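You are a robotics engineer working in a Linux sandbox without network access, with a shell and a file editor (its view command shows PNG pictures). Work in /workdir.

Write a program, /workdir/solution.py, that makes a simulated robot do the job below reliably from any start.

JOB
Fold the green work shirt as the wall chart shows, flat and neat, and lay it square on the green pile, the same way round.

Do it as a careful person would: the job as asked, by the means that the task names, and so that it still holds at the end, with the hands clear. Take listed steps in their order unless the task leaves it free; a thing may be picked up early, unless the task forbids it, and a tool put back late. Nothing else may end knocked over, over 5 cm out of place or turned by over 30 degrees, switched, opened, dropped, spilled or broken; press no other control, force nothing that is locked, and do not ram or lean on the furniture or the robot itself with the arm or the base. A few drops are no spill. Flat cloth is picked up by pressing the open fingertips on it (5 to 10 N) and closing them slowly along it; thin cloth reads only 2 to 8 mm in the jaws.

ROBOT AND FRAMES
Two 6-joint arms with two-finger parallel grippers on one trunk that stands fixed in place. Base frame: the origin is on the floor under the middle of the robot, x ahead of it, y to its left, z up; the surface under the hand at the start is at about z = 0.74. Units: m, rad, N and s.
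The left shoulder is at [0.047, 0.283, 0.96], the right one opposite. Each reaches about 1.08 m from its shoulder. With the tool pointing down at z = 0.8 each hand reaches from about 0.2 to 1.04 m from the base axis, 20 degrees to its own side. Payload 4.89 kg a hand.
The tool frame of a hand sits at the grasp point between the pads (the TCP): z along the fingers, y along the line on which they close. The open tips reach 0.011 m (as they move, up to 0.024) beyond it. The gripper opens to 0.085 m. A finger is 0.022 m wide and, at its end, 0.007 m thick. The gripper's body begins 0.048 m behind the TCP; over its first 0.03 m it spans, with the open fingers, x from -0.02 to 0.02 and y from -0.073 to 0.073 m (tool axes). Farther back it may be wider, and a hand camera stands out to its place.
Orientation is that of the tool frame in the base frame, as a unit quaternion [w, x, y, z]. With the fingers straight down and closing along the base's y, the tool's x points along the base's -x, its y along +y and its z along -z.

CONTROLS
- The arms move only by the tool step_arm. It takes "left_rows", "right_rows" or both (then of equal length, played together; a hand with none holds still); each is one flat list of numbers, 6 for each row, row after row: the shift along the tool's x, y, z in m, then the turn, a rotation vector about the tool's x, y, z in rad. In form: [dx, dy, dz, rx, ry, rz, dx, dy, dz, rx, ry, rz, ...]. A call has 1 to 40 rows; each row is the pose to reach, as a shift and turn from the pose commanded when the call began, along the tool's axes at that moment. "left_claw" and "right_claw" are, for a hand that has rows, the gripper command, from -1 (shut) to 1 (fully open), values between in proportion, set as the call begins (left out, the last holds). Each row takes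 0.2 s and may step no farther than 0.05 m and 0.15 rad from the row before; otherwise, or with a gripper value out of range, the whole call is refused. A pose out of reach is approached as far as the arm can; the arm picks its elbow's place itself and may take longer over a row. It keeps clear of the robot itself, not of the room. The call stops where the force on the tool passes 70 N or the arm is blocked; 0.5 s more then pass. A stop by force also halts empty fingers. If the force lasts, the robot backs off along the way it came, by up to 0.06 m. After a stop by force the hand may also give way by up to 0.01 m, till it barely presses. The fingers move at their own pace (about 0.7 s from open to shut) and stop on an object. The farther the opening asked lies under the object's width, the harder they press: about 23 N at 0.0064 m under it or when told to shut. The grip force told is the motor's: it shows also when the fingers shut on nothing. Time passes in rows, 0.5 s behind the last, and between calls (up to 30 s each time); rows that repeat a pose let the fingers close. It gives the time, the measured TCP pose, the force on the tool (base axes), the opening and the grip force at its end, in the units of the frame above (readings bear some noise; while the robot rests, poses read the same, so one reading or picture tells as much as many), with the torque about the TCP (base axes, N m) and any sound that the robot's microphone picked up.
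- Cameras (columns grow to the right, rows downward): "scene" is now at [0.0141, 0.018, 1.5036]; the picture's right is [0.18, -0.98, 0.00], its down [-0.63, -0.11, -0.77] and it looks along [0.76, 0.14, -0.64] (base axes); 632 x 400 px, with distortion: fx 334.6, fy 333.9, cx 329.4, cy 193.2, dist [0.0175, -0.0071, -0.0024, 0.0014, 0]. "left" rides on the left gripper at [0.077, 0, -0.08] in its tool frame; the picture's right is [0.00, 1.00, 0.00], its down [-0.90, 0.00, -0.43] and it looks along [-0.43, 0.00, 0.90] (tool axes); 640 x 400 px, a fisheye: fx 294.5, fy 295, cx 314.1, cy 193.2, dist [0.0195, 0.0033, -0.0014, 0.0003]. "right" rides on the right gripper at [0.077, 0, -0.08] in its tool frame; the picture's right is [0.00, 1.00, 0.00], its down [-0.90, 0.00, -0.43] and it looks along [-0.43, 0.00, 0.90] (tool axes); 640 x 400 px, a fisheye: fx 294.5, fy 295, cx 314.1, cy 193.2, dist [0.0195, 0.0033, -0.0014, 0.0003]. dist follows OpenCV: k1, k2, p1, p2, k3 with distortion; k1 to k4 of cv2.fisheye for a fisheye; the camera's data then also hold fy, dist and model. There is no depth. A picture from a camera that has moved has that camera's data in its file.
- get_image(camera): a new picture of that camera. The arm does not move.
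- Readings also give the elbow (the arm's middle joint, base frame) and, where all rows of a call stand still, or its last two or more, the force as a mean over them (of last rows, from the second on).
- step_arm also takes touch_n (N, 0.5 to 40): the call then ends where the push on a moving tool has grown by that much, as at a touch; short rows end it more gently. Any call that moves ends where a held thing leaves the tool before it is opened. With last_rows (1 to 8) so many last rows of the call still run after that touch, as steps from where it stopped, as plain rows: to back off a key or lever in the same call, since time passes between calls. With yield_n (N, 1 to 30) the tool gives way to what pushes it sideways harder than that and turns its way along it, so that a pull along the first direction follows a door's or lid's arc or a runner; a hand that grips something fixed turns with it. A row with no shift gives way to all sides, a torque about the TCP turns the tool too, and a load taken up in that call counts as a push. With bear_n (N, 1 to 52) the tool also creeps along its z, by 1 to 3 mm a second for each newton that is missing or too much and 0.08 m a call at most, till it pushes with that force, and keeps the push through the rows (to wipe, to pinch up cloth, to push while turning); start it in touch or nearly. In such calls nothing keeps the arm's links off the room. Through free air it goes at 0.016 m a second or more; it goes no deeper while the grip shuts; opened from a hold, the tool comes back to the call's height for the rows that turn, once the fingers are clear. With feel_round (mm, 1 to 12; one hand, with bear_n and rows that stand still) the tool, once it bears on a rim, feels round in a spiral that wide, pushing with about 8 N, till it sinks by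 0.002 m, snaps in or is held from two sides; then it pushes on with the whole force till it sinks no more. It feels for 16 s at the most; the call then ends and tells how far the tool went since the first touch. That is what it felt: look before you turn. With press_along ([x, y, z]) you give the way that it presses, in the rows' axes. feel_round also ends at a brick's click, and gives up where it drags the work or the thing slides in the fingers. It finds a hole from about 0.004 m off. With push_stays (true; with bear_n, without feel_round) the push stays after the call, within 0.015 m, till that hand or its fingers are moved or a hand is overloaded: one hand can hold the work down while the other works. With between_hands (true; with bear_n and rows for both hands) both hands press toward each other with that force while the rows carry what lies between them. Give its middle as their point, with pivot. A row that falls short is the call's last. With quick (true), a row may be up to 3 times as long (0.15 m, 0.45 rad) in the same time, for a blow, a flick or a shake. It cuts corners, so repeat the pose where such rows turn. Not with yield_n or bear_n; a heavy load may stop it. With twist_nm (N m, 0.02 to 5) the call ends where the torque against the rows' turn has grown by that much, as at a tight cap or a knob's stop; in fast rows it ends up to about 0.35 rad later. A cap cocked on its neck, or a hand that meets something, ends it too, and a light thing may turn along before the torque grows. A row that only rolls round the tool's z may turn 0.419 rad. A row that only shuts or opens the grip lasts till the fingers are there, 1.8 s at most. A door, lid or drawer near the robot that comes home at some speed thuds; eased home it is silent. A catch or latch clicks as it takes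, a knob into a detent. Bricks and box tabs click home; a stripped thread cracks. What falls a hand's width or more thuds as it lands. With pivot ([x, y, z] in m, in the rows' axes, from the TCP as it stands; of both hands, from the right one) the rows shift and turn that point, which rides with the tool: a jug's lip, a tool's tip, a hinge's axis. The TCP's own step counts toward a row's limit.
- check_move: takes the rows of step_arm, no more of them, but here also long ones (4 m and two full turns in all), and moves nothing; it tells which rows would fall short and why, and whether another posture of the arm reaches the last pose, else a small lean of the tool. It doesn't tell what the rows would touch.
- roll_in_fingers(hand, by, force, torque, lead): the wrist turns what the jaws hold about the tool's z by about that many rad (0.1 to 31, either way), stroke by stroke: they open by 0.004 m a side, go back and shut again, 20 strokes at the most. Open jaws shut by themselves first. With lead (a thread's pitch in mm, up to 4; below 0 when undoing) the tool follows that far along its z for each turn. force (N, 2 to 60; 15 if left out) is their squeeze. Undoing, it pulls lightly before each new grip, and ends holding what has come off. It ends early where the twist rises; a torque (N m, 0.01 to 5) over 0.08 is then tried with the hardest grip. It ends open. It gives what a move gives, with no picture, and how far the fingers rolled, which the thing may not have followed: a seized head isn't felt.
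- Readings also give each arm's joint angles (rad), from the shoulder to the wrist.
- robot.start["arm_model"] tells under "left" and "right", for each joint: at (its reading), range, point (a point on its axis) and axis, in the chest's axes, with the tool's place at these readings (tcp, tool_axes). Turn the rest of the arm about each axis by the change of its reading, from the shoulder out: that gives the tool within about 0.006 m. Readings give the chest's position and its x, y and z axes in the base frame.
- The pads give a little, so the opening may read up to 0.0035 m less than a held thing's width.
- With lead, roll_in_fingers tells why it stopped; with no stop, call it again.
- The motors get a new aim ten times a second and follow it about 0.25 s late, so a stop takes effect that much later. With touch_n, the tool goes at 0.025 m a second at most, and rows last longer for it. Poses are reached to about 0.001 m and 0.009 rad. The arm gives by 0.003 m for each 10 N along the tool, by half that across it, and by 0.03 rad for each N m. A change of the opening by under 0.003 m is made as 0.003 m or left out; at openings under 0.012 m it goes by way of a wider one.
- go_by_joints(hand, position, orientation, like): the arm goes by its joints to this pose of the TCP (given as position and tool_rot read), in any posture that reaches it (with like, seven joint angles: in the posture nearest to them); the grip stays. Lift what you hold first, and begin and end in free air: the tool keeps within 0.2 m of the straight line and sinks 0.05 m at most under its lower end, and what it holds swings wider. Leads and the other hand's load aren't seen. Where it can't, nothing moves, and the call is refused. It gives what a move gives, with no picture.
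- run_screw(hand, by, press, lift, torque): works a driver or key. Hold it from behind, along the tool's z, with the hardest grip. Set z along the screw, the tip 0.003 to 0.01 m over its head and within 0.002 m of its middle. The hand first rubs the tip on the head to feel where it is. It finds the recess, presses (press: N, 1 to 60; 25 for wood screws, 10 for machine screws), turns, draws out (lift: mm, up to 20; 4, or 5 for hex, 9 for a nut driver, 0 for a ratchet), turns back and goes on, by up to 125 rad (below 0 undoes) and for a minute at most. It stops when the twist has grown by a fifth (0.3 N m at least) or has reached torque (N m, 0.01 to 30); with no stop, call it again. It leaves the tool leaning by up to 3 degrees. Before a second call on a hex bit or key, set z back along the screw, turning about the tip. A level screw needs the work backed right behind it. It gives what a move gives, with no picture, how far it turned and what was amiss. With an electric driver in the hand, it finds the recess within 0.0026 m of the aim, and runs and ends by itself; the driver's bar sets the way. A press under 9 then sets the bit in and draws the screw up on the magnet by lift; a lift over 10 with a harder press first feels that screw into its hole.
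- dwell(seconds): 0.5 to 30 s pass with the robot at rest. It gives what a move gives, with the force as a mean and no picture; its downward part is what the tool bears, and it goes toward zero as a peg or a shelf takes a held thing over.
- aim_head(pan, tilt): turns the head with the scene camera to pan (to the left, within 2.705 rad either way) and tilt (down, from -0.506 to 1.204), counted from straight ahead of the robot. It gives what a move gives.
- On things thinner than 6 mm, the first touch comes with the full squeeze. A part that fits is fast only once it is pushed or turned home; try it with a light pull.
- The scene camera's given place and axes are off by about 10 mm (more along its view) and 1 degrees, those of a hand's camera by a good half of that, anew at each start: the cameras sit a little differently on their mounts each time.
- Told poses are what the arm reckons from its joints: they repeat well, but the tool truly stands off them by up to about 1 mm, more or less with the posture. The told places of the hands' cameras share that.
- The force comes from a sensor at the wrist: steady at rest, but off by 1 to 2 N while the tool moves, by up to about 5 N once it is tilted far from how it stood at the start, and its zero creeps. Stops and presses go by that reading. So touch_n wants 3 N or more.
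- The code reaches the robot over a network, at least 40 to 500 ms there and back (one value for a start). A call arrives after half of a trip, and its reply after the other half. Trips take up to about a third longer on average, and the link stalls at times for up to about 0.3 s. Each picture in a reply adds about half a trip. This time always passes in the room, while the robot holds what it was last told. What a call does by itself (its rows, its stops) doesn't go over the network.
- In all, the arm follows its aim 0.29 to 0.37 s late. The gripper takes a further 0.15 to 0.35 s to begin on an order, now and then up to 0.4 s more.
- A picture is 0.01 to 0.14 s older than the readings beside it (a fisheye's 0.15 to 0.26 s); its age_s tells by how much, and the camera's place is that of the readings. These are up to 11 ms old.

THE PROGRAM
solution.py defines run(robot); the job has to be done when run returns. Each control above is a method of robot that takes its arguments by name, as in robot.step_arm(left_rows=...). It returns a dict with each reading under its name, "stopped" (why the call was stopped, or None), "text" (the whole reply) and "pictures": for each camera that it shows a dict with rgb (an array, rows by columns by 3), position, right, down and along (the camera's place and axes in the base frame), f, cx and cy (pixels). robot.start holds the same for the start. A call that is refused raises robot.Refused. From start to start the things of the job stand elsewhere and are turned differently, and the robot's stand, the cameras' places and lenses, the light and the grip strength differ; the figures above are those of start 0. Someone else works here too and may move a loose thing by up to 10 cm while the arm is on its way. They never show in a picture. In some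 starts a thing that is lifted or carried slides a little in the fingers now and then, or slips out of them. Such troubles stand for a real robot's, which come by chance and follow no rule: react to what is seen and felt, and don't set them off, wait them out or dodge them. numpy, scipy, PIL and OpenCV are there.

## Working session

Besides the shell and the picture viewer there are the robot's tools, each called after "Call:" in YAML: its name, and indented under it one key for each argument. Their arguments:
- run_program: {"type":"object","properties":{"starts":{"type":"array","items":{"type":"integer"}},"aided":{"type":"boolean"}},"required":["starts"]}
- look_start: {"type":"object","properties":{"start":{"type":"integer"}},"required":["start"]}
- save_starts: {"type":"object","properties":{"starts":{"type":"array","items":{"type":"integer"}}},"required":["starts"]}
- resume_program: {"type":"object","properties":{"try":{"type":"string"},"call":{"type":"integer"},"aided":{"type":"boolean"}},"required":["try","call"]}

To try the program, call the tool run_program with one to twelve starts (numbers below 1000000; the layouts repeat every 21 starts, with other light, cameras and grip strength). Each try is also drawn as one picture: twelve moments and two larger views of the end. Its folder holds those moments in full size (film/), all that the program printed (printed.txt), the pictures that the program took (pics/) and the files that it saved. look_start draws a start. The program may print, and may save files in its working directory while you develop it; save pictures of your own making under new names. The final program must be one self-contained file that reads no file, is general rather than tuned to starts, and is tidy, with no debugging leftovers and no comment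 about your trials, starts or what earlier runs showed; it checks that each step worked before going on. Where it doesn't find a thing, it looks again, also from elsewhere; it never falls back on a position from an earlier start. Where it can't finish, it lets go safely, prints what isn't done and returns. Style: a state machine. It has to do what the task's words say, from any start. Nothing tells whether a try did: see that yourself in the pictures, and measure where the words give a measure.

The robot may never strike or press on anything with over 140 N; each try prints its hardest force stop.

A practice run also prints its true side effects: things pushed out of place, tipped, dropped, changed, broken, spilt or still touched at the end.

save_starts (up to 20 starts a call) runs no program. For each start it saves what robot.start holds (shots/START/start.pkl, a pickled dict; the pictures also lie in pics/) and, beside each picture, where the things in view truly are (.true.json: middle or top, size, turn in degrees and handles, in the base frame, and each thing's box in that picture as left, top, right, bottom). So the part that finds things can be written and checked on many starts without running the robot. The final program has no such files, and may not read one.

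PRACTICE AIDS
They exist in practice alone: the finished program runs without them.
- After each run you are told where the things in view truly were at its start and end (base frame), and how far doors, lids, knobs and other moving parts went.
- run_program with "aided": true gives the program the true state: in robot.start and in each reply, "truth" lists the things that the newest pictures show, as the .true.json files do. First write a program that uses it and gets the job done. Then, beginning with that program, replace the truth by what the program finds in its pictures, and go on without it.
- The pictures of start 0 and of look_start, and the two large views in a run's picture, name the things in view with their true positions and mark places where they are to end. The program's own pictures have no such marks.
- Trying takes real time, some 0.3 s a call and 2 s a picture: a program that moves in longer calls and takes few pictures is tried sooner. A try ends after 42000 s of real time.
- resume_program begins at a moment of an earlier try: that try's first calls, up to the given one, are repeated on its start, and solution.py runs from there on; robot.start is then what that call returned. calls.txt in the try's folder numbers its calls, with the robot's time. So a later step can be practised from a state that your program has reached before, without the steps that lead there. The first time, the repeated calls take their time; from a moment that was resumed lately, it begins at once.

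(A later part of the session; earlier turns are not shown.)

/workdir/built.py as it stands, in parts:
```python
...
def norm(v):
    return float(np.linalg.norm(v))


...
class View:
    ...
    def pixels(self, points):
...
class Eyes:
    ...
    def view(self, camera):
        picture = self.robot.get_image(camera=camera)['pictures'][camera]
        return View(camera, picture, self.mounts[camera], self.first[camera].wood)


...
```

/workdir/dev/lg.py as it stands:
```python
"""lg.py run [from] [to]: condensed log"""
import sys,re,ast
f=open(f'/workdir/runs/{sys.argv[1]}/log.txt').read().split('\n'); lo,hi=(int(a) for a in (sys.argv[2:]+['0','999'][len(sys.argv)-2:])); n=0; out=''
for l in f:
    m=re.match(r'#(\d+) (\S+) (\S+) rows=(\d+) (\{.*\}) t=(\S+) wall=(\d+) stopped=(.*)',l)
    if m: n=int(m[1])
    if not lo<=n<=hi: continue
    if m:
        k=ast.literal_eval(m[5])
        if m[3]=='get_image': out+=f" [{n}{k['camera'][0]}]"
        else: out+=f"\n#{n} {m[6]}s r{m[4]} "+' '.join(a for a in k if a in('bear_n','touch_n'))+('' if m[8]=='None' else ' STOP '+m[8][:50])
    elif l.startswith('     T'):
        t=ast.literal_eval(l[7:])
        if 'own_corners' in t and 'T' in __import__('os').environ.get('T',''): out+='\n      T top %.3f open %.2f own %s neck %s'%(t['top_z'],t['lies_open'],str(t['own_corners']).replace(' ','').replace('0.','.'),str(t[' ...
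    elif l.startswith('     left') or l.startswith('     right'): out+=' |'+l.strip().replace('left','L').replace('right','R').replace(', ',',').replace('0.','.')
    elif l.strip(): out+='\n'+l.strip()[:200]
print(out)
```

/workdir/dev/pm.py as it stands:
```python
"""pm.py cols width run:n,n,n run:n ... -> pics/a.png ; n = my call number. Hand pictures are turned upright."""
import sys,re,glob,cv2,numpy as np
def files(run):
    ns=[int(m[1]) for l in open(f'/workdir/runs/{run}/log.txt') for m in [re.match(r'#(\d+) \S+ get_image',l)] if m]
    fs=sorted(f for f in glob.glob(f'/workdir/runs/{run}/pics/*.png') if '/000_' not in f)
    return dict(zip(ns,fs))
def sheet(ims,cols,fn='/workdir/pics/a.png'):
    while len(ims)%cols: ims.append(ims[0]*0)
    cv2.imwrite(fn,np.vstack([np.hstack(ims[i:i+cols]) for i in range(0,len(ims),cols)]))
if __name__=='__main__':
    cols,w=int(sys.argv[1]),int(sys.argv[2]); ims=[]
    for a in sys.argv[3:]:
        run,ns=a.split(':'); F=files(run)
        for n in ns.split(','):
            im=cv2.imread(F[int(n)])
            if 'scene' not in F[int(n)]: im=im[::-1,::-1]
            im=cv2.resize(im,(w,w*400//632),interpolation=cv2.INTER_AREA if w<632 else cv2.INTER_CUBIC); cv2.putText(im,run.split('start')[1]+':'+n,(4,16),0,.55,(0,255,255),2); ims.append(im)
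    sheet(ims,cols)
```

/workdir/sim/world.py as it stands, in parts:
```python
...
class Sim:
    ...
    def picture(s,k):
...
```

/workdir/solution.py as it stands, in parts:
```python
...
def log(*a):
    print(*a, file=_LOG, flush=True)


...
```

View /workdir/pics/a.png

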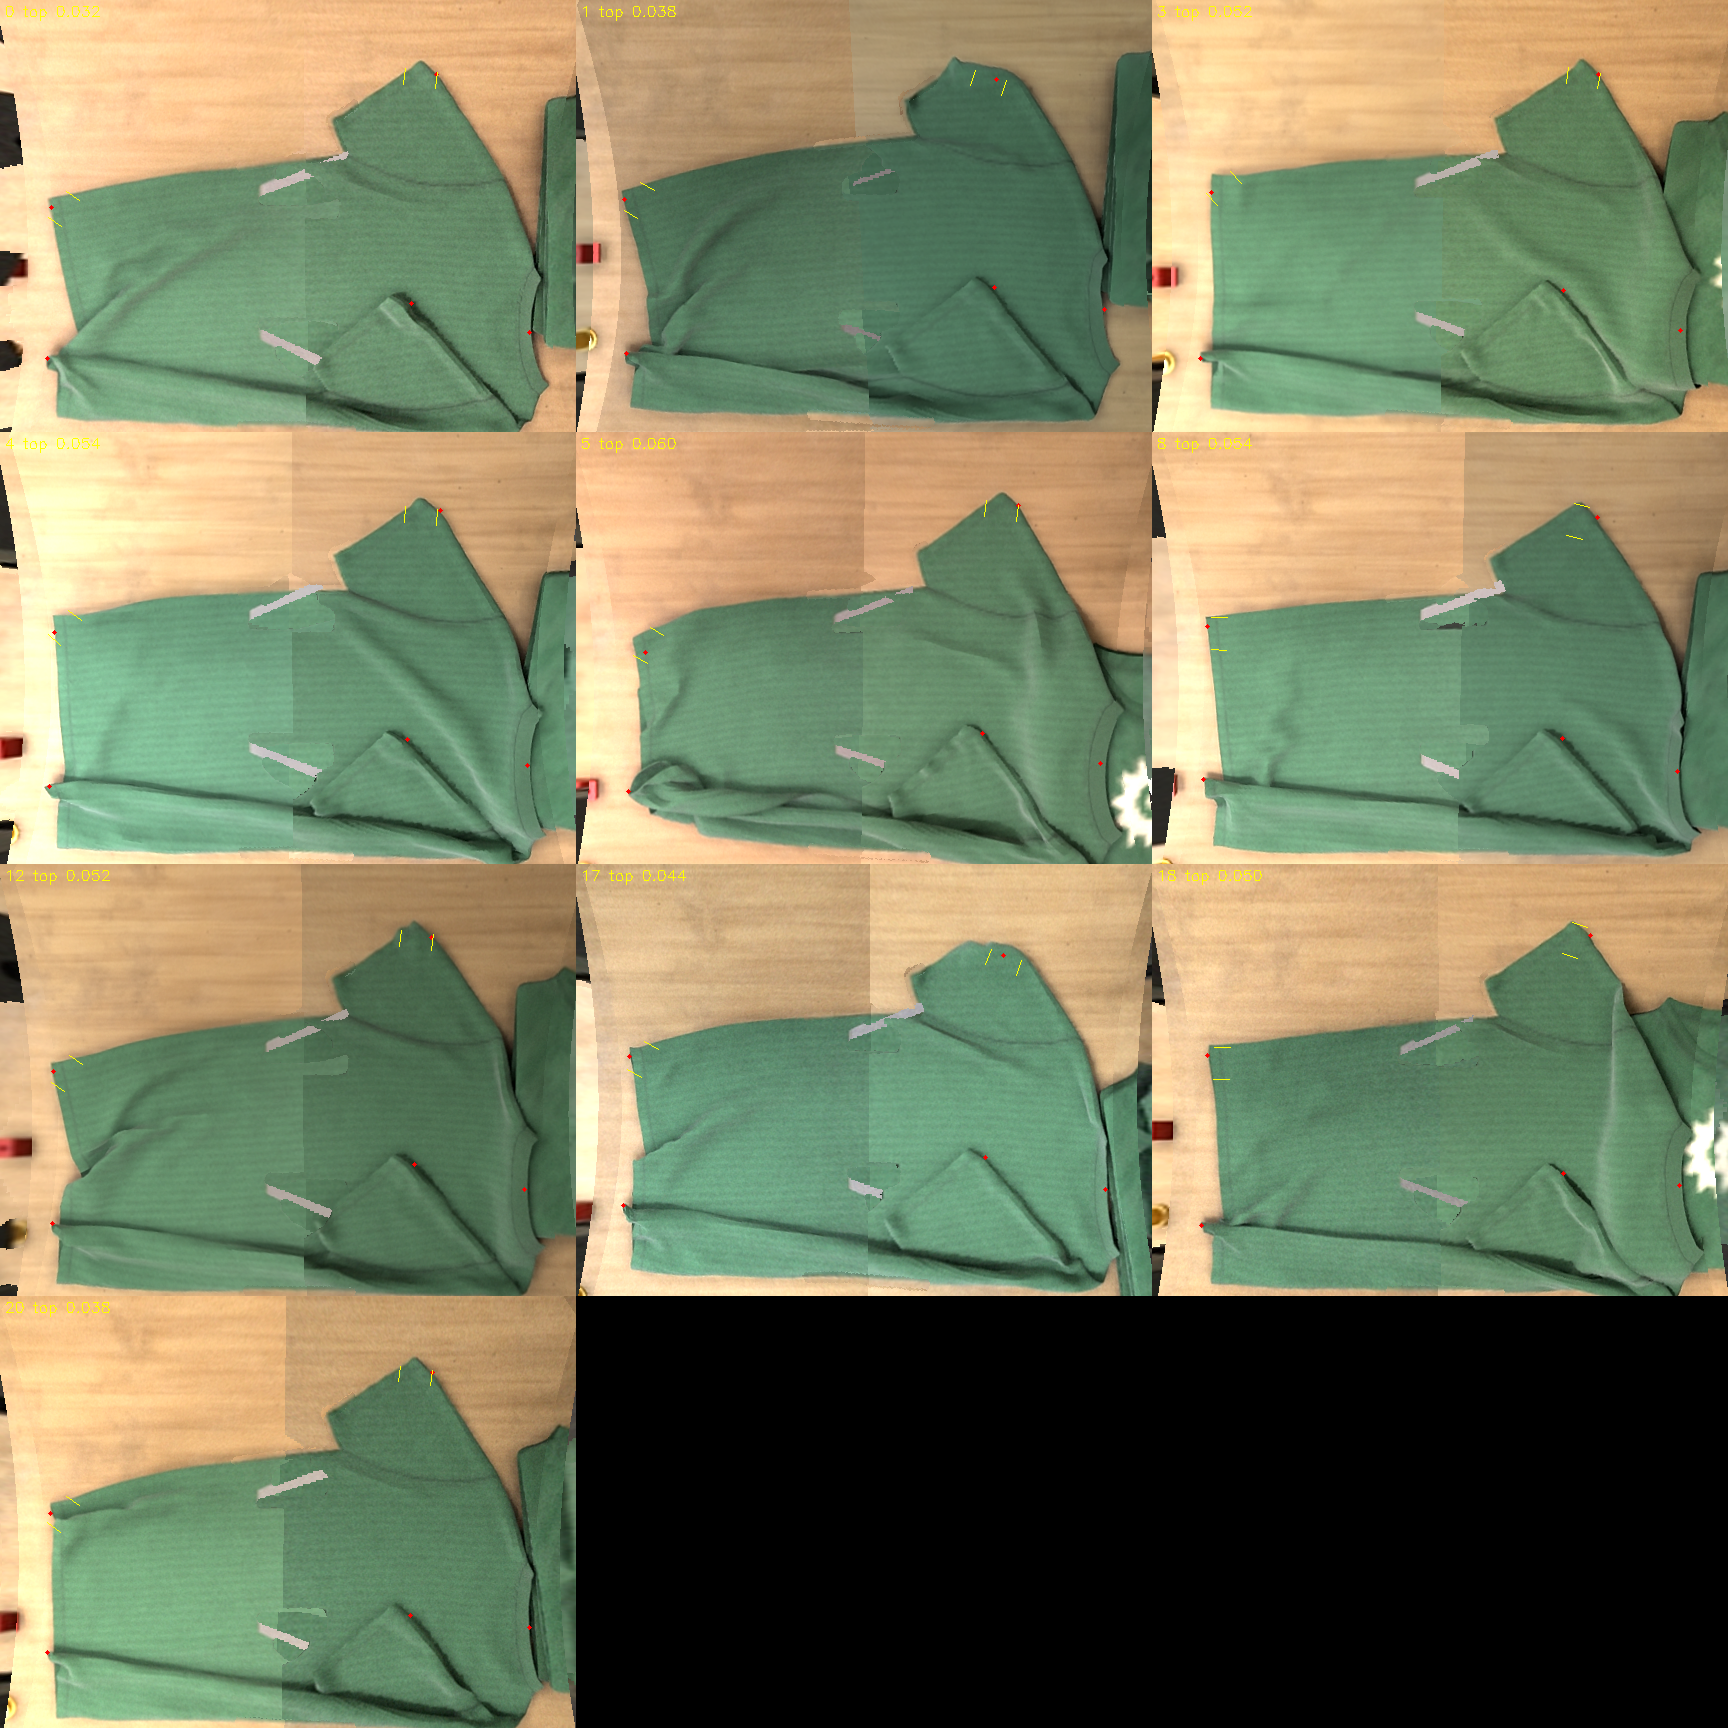

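```bash
cd /workdir && for s in 3 4 12; do python dev/lg.py 007_start$s 24 43 | grep -o "\[[0-9]*[slr]\]\|=====.*" | tr '\n' ' '; echo; done; python dev/pm.py 3 632 007_start0:38,41,44 007_start3:35,38,41 007_start12:35,38,41
```

```text
[25s] [27s] [29s] ===== take_shoulder 61.3 [31r] ===== lay_face_down 76.0 [35s] [38s] [40s] ===== fold_second_side 92.2 [41l] [42r] 
[24s] [26s] [28s] [30s] ===== take_shoulder 58.8 [32r] ===== lay_face_down 70.0 [37s] [41s] [43s] ===== fold_second_side 88.3 
[24s] [26s] [28s] ===== take_shoulder 61.0 [30r] ===== lay_face_down 76.2 [35s] [38s] [40s] ===== fold_second_side 94.3 [41l] [42r] 
```

View /workdir/pics/a.png

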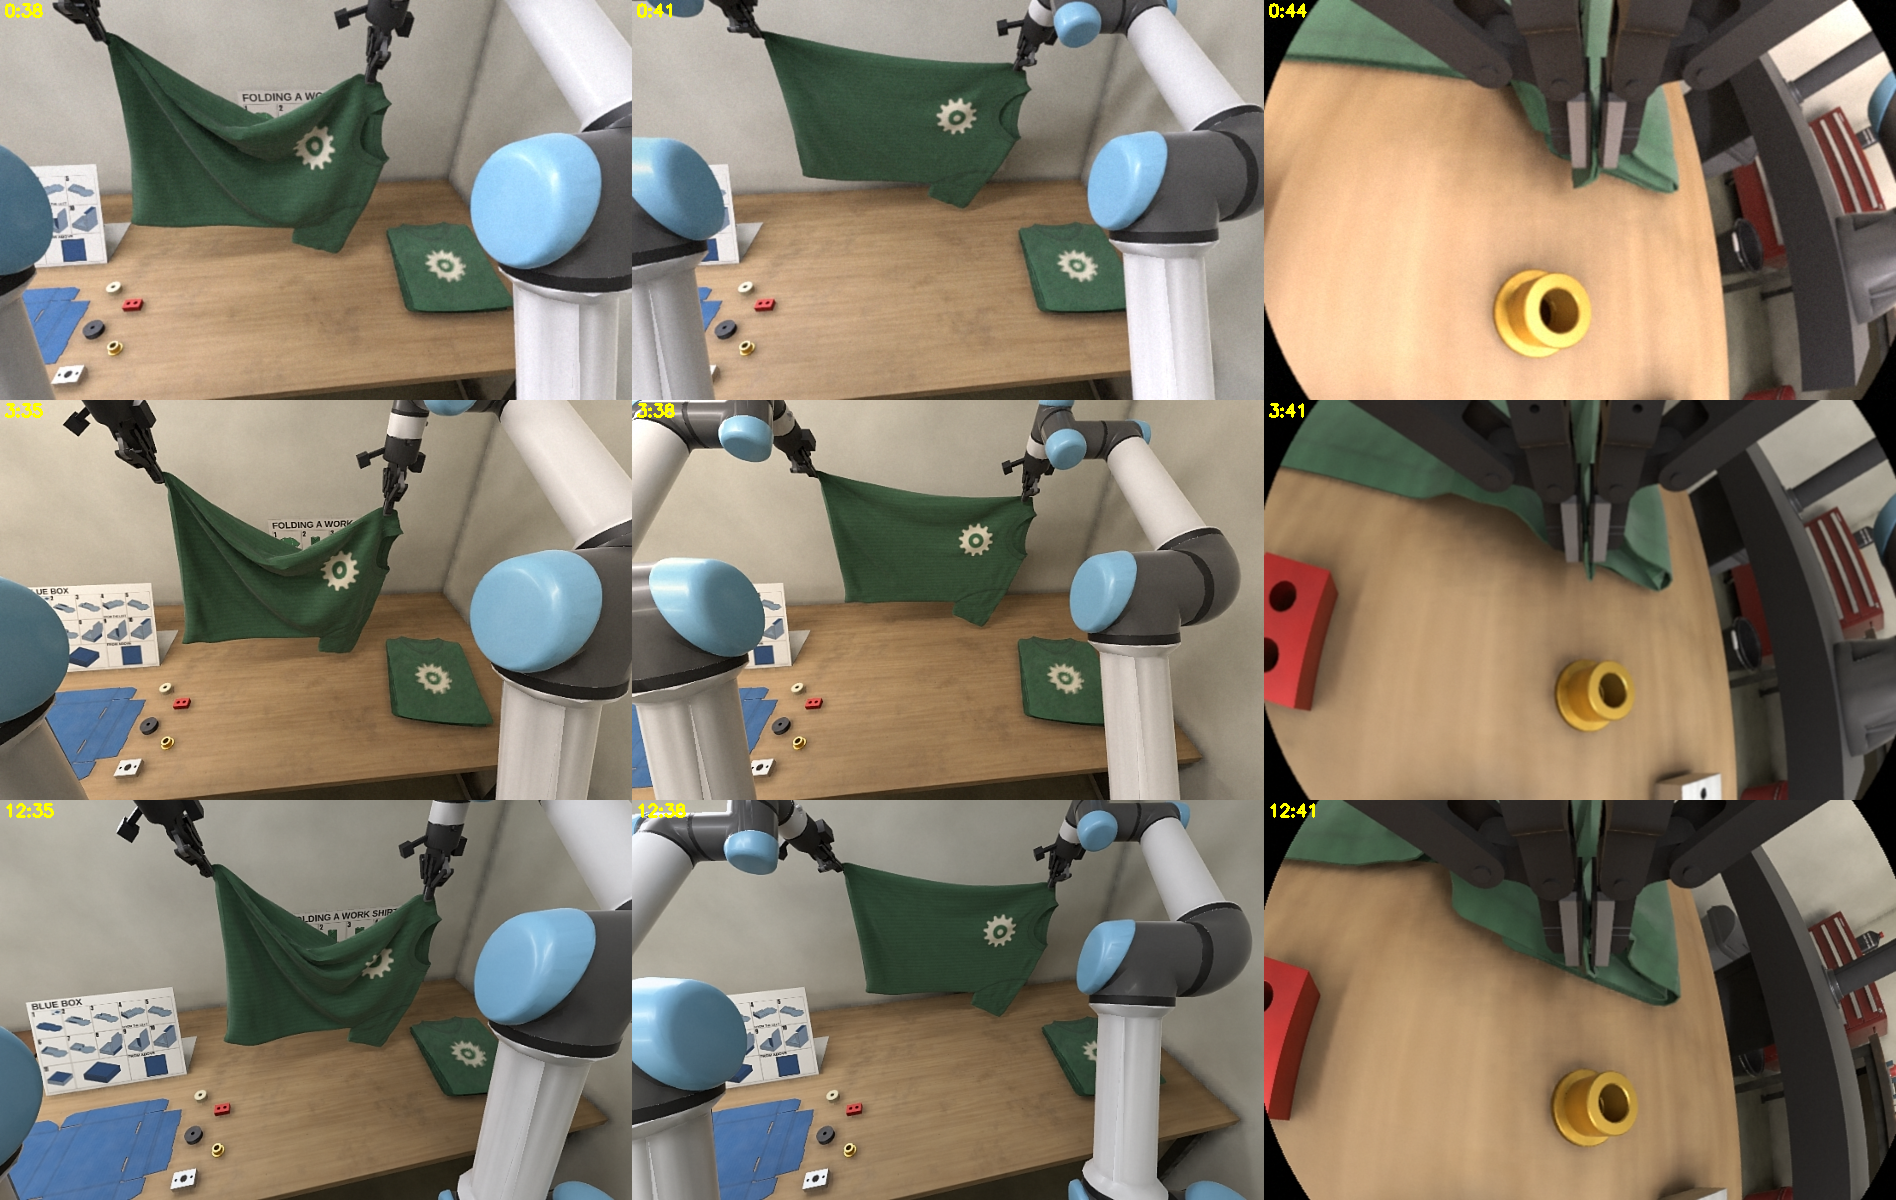

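```bash
cd /workdir/dev && cat > t.py <<'EOF'
from stage import *
def hands(run,n):
    cur=0;P={}
    for l in open(f'/workdir/runs/{run}/log.txt'):
        m=re.match(r'#(\d+)',l)
        if m: cur=int(m[1])
        if cur>n: break
        m=re.match(r'     (left|right) (\[.*?\])',l)
        if m: P[m[1]]=np.array(ast.literal_eval(m[2]))
    return P
ims=[]
for s,n in ((0,41),(3,38),(4,41),(12,38)):
    R=Run(f'007_start{s}'); v=R.view(n); P=hands(R.run,n); print(s,P,R.T[n])
    T=R.T[n]; oc=np.array(T['own_corners']); print('  hem',norm(oc[0]-oc[1]))
    k=900; y=P['left'][1]+.08-np.arange(760)/k; z=P['left'][2]+.03-np.arange(660)/k
    Z,Y=np.meshgrid(z,y,indexing='ij'); pts=np.dstack([0*Y+oc[0,0],Y,Z]).astype('f4'); u,w=v.pixels(pts)
    im=np.ascontiguousarray(cv2.remap(v.picture['rgb'],u,w,cv2.INTER_CUBIC)[...,::-1])
    for q in list(oc)+[T['neck'],P['left'],P['right']]: cv2.circle(im,(int((y[0]-q[1])*k),int((z[0]-q[2])*k)),3,(0,0,255),-1)
    for i in range(0,760,90): im[::6,i]=255
    for i in range(0,660,90): im[i,::6]=255
    ims.append(im)
sheet(ims,2)
EOF
python t.py
```

```text
0 {'left': array([0.8997, 0.3921, 1.3737]), 'right': array([ 0.9024, -0.2532,  1.2884])} {'name': 'green work shirt', 'centre': [0.926, 0.036, 1.114], 'corners': [[0.908, 0.4, 1.365], [0.907, -0.299, 1.214], [0.907, -0.299, 1.214], [0.963, 0.401, 0.932]], 'top_z': 1.367, 'own_corners': [[0.928, 0.405, 1.359], [0.951, 0.402, 0.933], [0.951, -0.135, 0.78], [0.94, -0.106, 1.119]], 'lies_open': 0.12, 'neck': [0.918, -0.274, 1.137]}
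  hem 0.42663098809158245
3 {'left': array([0.8746, 0.3429, 1.372 ]), 'right': array([ 0.8789, -0.2948,  1.2902])} {'name': 'green work shirt', 'centre': [0.877, -0.015, 1.111], 'corners': [[0.843, 0.341, 0.934], [0.887, -0.348, 1.218], [0.894, -0.342, 1.064], [0.895, 0.358, 1.346]], 'top_z': 1.366, 'own_corners': [[0.895, 0.358, 1.346], [0.849, 0.344, 0.924], [0.847, -0.194, 0.785], [0.924, -0.151, 1.11]], 'lies_open': 0.14, 'neck': [0.895, -0.323, 1.142]}
  hem 0.4247305027897102
4 {'left': array([0.8736, 0.3979, 1.3728]), 'right': array([ 0.8753, -0.2529,  1.2892])} {'name': 'green work shirt', 'centre': [0.881, 0.033, 1.114], 'corners': [[0.878, 0.41, 1.368], [0.877, -0.299, 1.217], [0.881, -0.295, 1.063], [0.885, 0.408, 1.36]], 'top_z': 1.368, 'own_corners': [[0.885, 0.408, 1.36], [0.873, 0.392, 0.924], [0.855, -0.143, 0.784], [0.916, -0.099, 1.128]], 'lies_open': 0.11, 'neck': [0.887, -0.279, 1.14]}
  hem 0.4364584745425389
12 {'left': array([0.8737, 0.1517, 1.3715]), 'right': array([ 0.8784, -0.4939,  1.2919])} {'name': 'green work shirt', 'centre': [0.887, -0.204, 1.112], 'corners': [[0.886, 0.165, 1.357], [0.884, -0.537, 1.208], [0.884, -0.537, 1.208], [0.916, 0.155, 0.935]], 'top_z': 1.372, 'own_corners': [[0.886, 0.165, 1.357], [0.905, 0.158, 0.932], [0.865, -0.369, 0.78], [0.922, -0.347, 1.118]], 'lies_open': 0.1, 'neck': [0.892, -0.515, 1.132]}
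  hem 0.4254820795286212
```

View /workdir/pics/a.png

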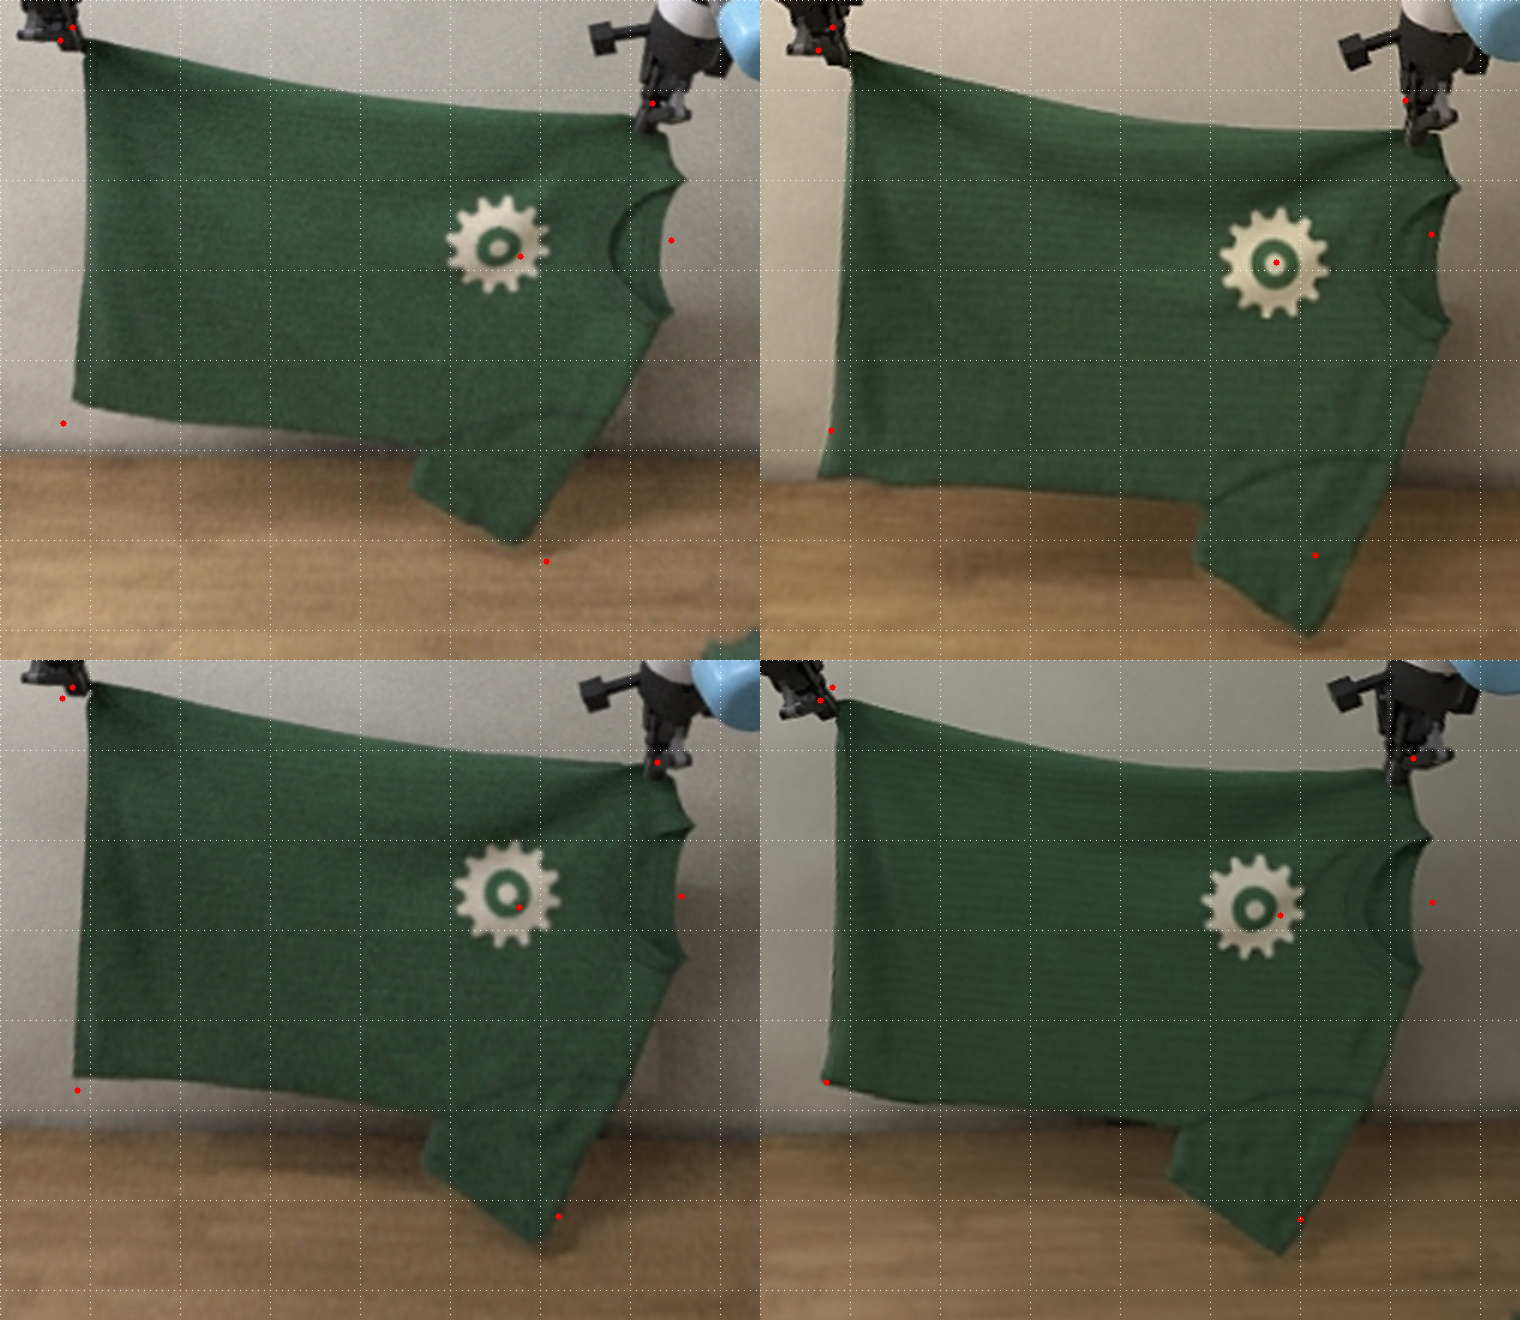

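```bash
cd /workdir/dev && python stage.py 007 fold_hem_up all "dict(k=720,hx=.24,hy=.4,cols=3)"
```

```text
0 [61, 62, 65, 66] own [[0.476, 0.397, 0.009], [0.703, 0.388, 0.015], [0.521, -0.137, 0.025], [0.555, -0.109, 0.005]] neck [0.516, -0.27, 0.753]
1 [59, 60, 63, 64] own [[0.51, 0.05, 0.009], [0.751, 0.046, 0.014], [0.583, -0.466, 0.015], [0.604, -0.458, 0.005]] neck [0.577, -0.611, 0.75]
3 [57, 58, 61, 62] own [[0.44, 0.35, 0.009], [0.648, 0.331, 0.005], [0.474, -0.176, 0.012], [0.513, -0.155, 0.005]] neck [0.462, -0.305, 0.781]
4 [61, 62, 65, 66] own [[0.448, 0.396, 0.008], [0.658, 0.384, 0.011], [0.519, -0.131, 0.017], [0.511, -0.101, 0.005]] neck [0.477, -0.267, 0.782]
5 [81, 82, 85, 86] own [[0.557, 0.324, 0.022], [0.739, 0.319, 0.004], [0.495, -0.164, 0.03], [0.529, -0.144, 0.005]] neck [0.48, -0.3, 0.781]
8 [59, 60, 63, 64] own [[0.459, 0.343, 0.004], [0.621, 0.326, 0.021], [0.475, -0.184, 0.022], [0.483, -0.154, 0.005]] neck [0.454, -0.302, 0.776]
12 [58, 59, 62, 63] own [[0.445, 0.151, 0.013], [0.627, 0.151, 0.01], [0.447, -0.337, 0.028], [0.531, -0.348, 0.005]] neck [0.497, -0.498, 0.786]
17 [59, 60, 63, 64] own [[0.458, 0.336, 0.012], [0.673, 0.325, 0.015], [0.527, -0.186, 0.028], [0.527, -0.162, 0.005]] neck [0.489, -0.331, 0.752]
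18 [58, 59, 62, 63] own [[0.467, 0.387, 0.002], [0.679, 0.37, 0.002], [0.488, -0.132, 0.019], [0.507, -0.125, 0.005]] neck [0.51, -0.264, 0.781]
20 [58, 59, 62, 63] own [[0.518, 0.281, 0.01], [0.646, 0.279, 0.003], [0.457, -0.215, 0.02], [0.482, -0.205, 0.005]] neck [0.461, -0.373, 0.742]
```

View /workdir/pics/a.png

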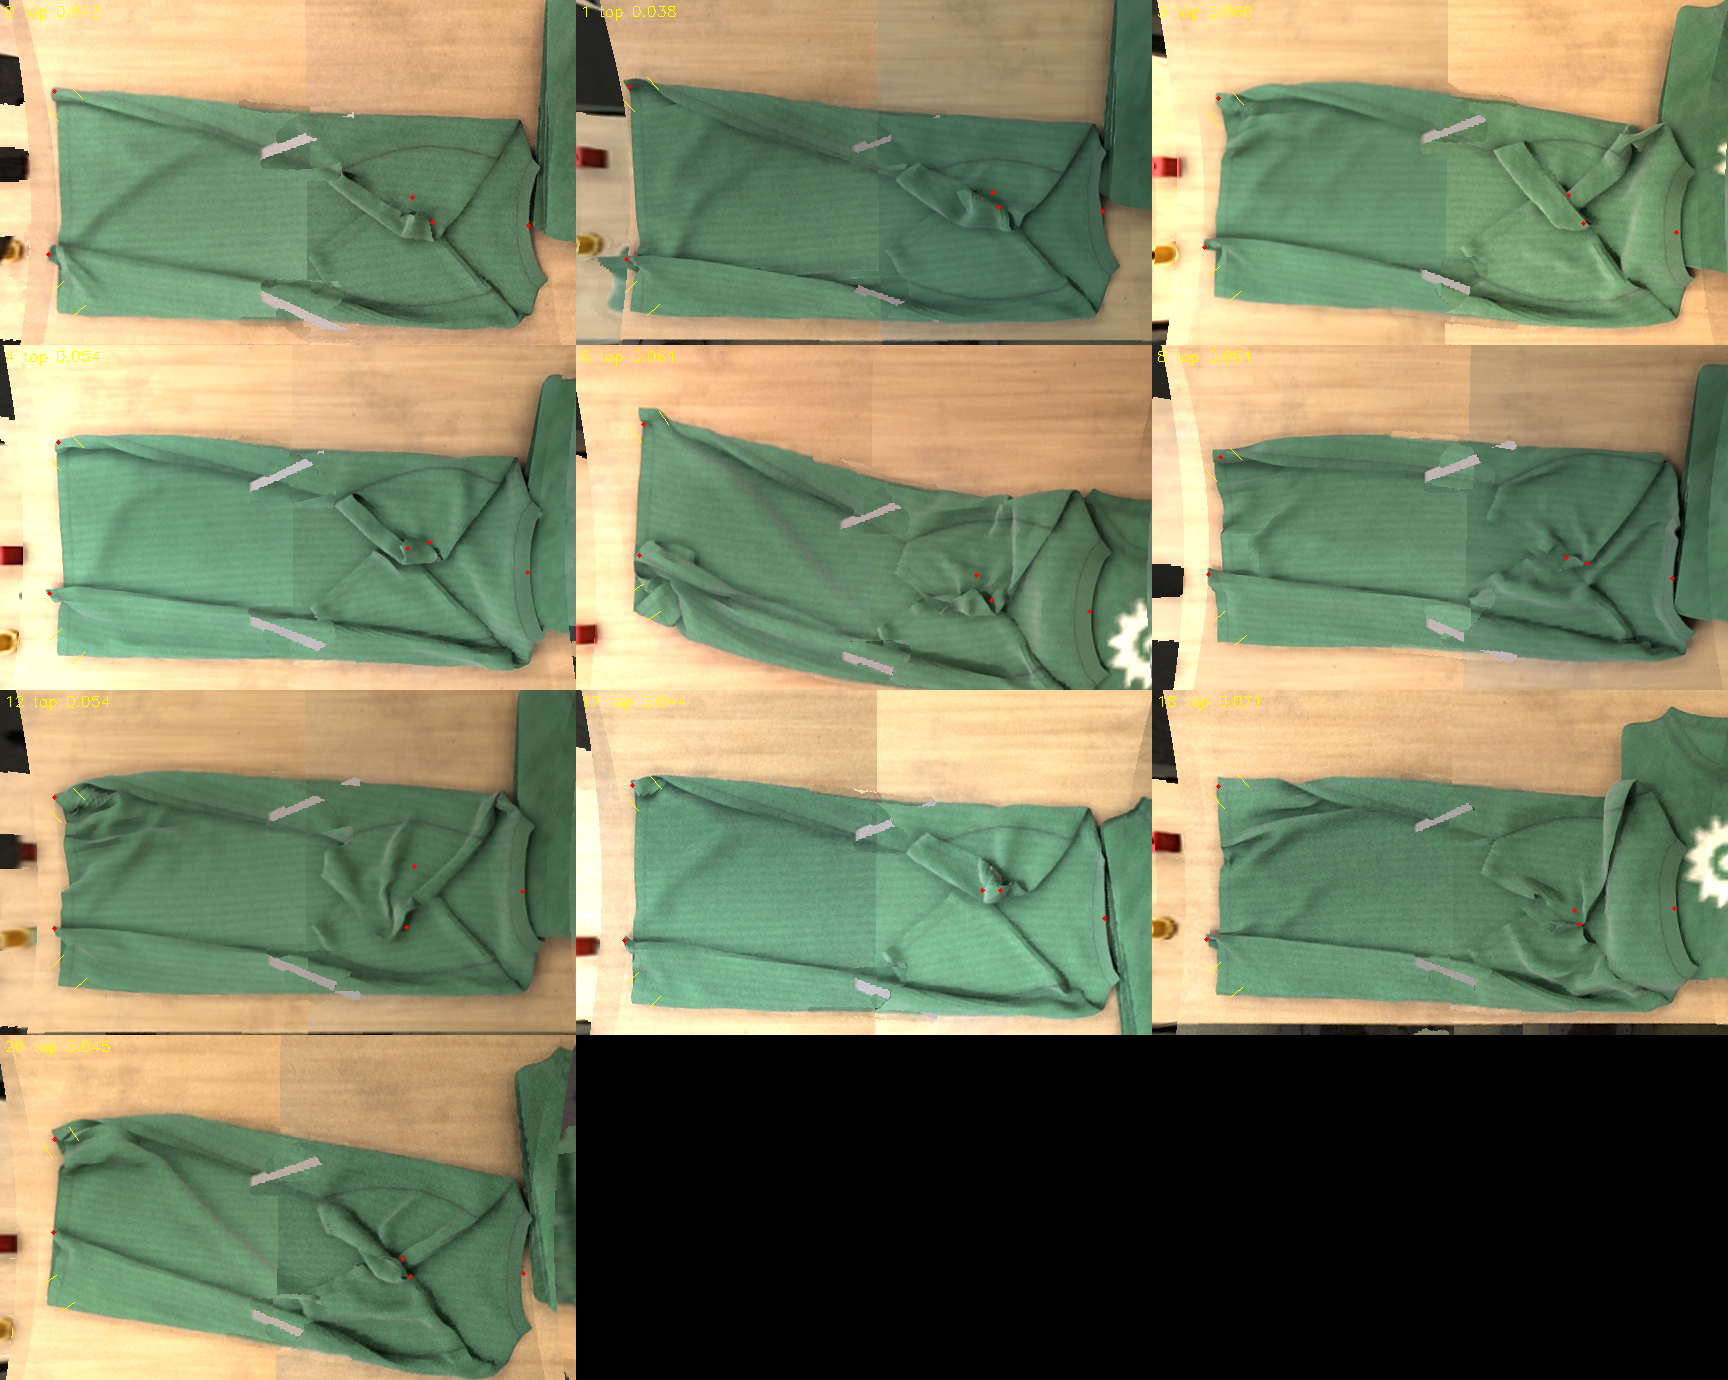

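```bash
cd /workdir/dev && python stage.py 007 turn_over all "dict(k=900,hx=.24,hy=.26,cols=4,h=.015)" && cp ../pics/a.png ../pics/b.png && python stage.py 007 square_up all "dict(k=800,hx=.3,hy=.28,cols=4,h=.05)"
```

```text
0 [75, 76, 79, 80] own [[0.461, -0.136, 0.039], [0.682, -0.163, 0.05], [0.522, -0.129, 0.016], [0.556, -0.104, 0.005]] neck [0.515, -0.269, 0.748]
1 [73, 74, 77, 78] own [[0.505, -0.569, 0.047], [0.736, -0.555, 0.023], [0.58, -0.462, 0.012], [0.605, -0.456, 0.005]] neck [0.575, -0.61, 0.749]
3 [71, 72, 75, 76] own [[0.397, -0.172, 0.045], [0.592, -0.234, 0.044], [0.476, -0.172, 0.008], [0.515, -0.152, 0.005]] neck [0.462, -0.305, 0.781]
4 [75, 76, 79, 80] own [[0.455, -0.203, 0.028], [0.63, -0.171, 0.053], [0.515, -0.123, 0.009], [0.511, -0.096, 0.005]] neck [0.477, -0.263, 0.784]
5 [95, 96, 99, 100] own [[0.534, -0.082, 0.019], [0.62, -0.214, 0.06], [0.492, -0.156, 0.028], [0.529, -0.143, 0.005]] neck [0.48, -0.298, 0.781]
12 [72, 73, 76, 77] own [[0.426, -0.413, 0.053], [0.615, -0.416, 0.032], [0.447, -0.342, 0.015], [0.531, -0.343, 0.005]] neck [0.496, -0.495, 0.785]
17 [72, 73, 76, 77] own [[0.437, -0.251, 0.013], [0.632, -0.219, 0.038], [0.524, -0.185, 0.024], [0.528, -0.157, 0.005]] neck [0.487, -0.329, 0.746]
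18 [72, 73, 76, 77] own [[0.423, -0.129, 0.055], [0.671, -0.153, 0.033], [0.487, -0.132, 0.015], [0.511, -0.124, 0.005]] neck [0.509, -0.264, 0.781]
20 [72, 73, 76, 77] own [[0.423, -0.235, 0.04], [0.53, -0.282, 0.029], [0.462, -0.212, 0.012], [0.486, -0.201, 0.005]] neck [0.462, -0.37, 0.742]
1 [89, 90, 93, 94] own [[0.679, -0.384, 0.009], [0.639, -0.607, 0.016], [0.675, -0.538, 0.003], [0.626, -0.435, 0.01]] neck [0.772, -0.45, 0.742]
3 [87, 88, 91, 92] own [[0.693, -0.347, 0.041], [0.636, -0.491, 0.048], [0.619, -0.582, 0.001], [0.659, -0.37, 0.047]] neck [0.796, -0.388, 0.749]
4 [91, 92, 95, 96] own [[0.673, -0.261, 0.012], [0.56, -0.542, 0.005], [0.616, -0.51, 0.04], [0.675, -0.345, 0.04]] neck [0.758, -0.423, 0.768]
12 [88, 89, 92, 93] own [[0.522, -0.363, 0.02], [0.529, -0.747, 0.041], [0.594, -0.668, 0.04], [0.585, -0.482, 0.023]] neck [0.716, -0.519, 0.781]
18 [87, 88, 91, 92] own [[0.692, -0.219, 0.044], [0.653, -0.42, 0.048], [0.705, -0.464, 0.042], [0.689, -0.282, 0.041]] neck [0.795, -0.311, 0.749]
20 [88, 89, 92] own [[0.604, -0.384, 0.042], [0.655, -0.649, 0.018], [0.662, -0.552, 0.044], [0.624, -0.399, 0.04]] neck [0.76, -0.472, 0.781]
```

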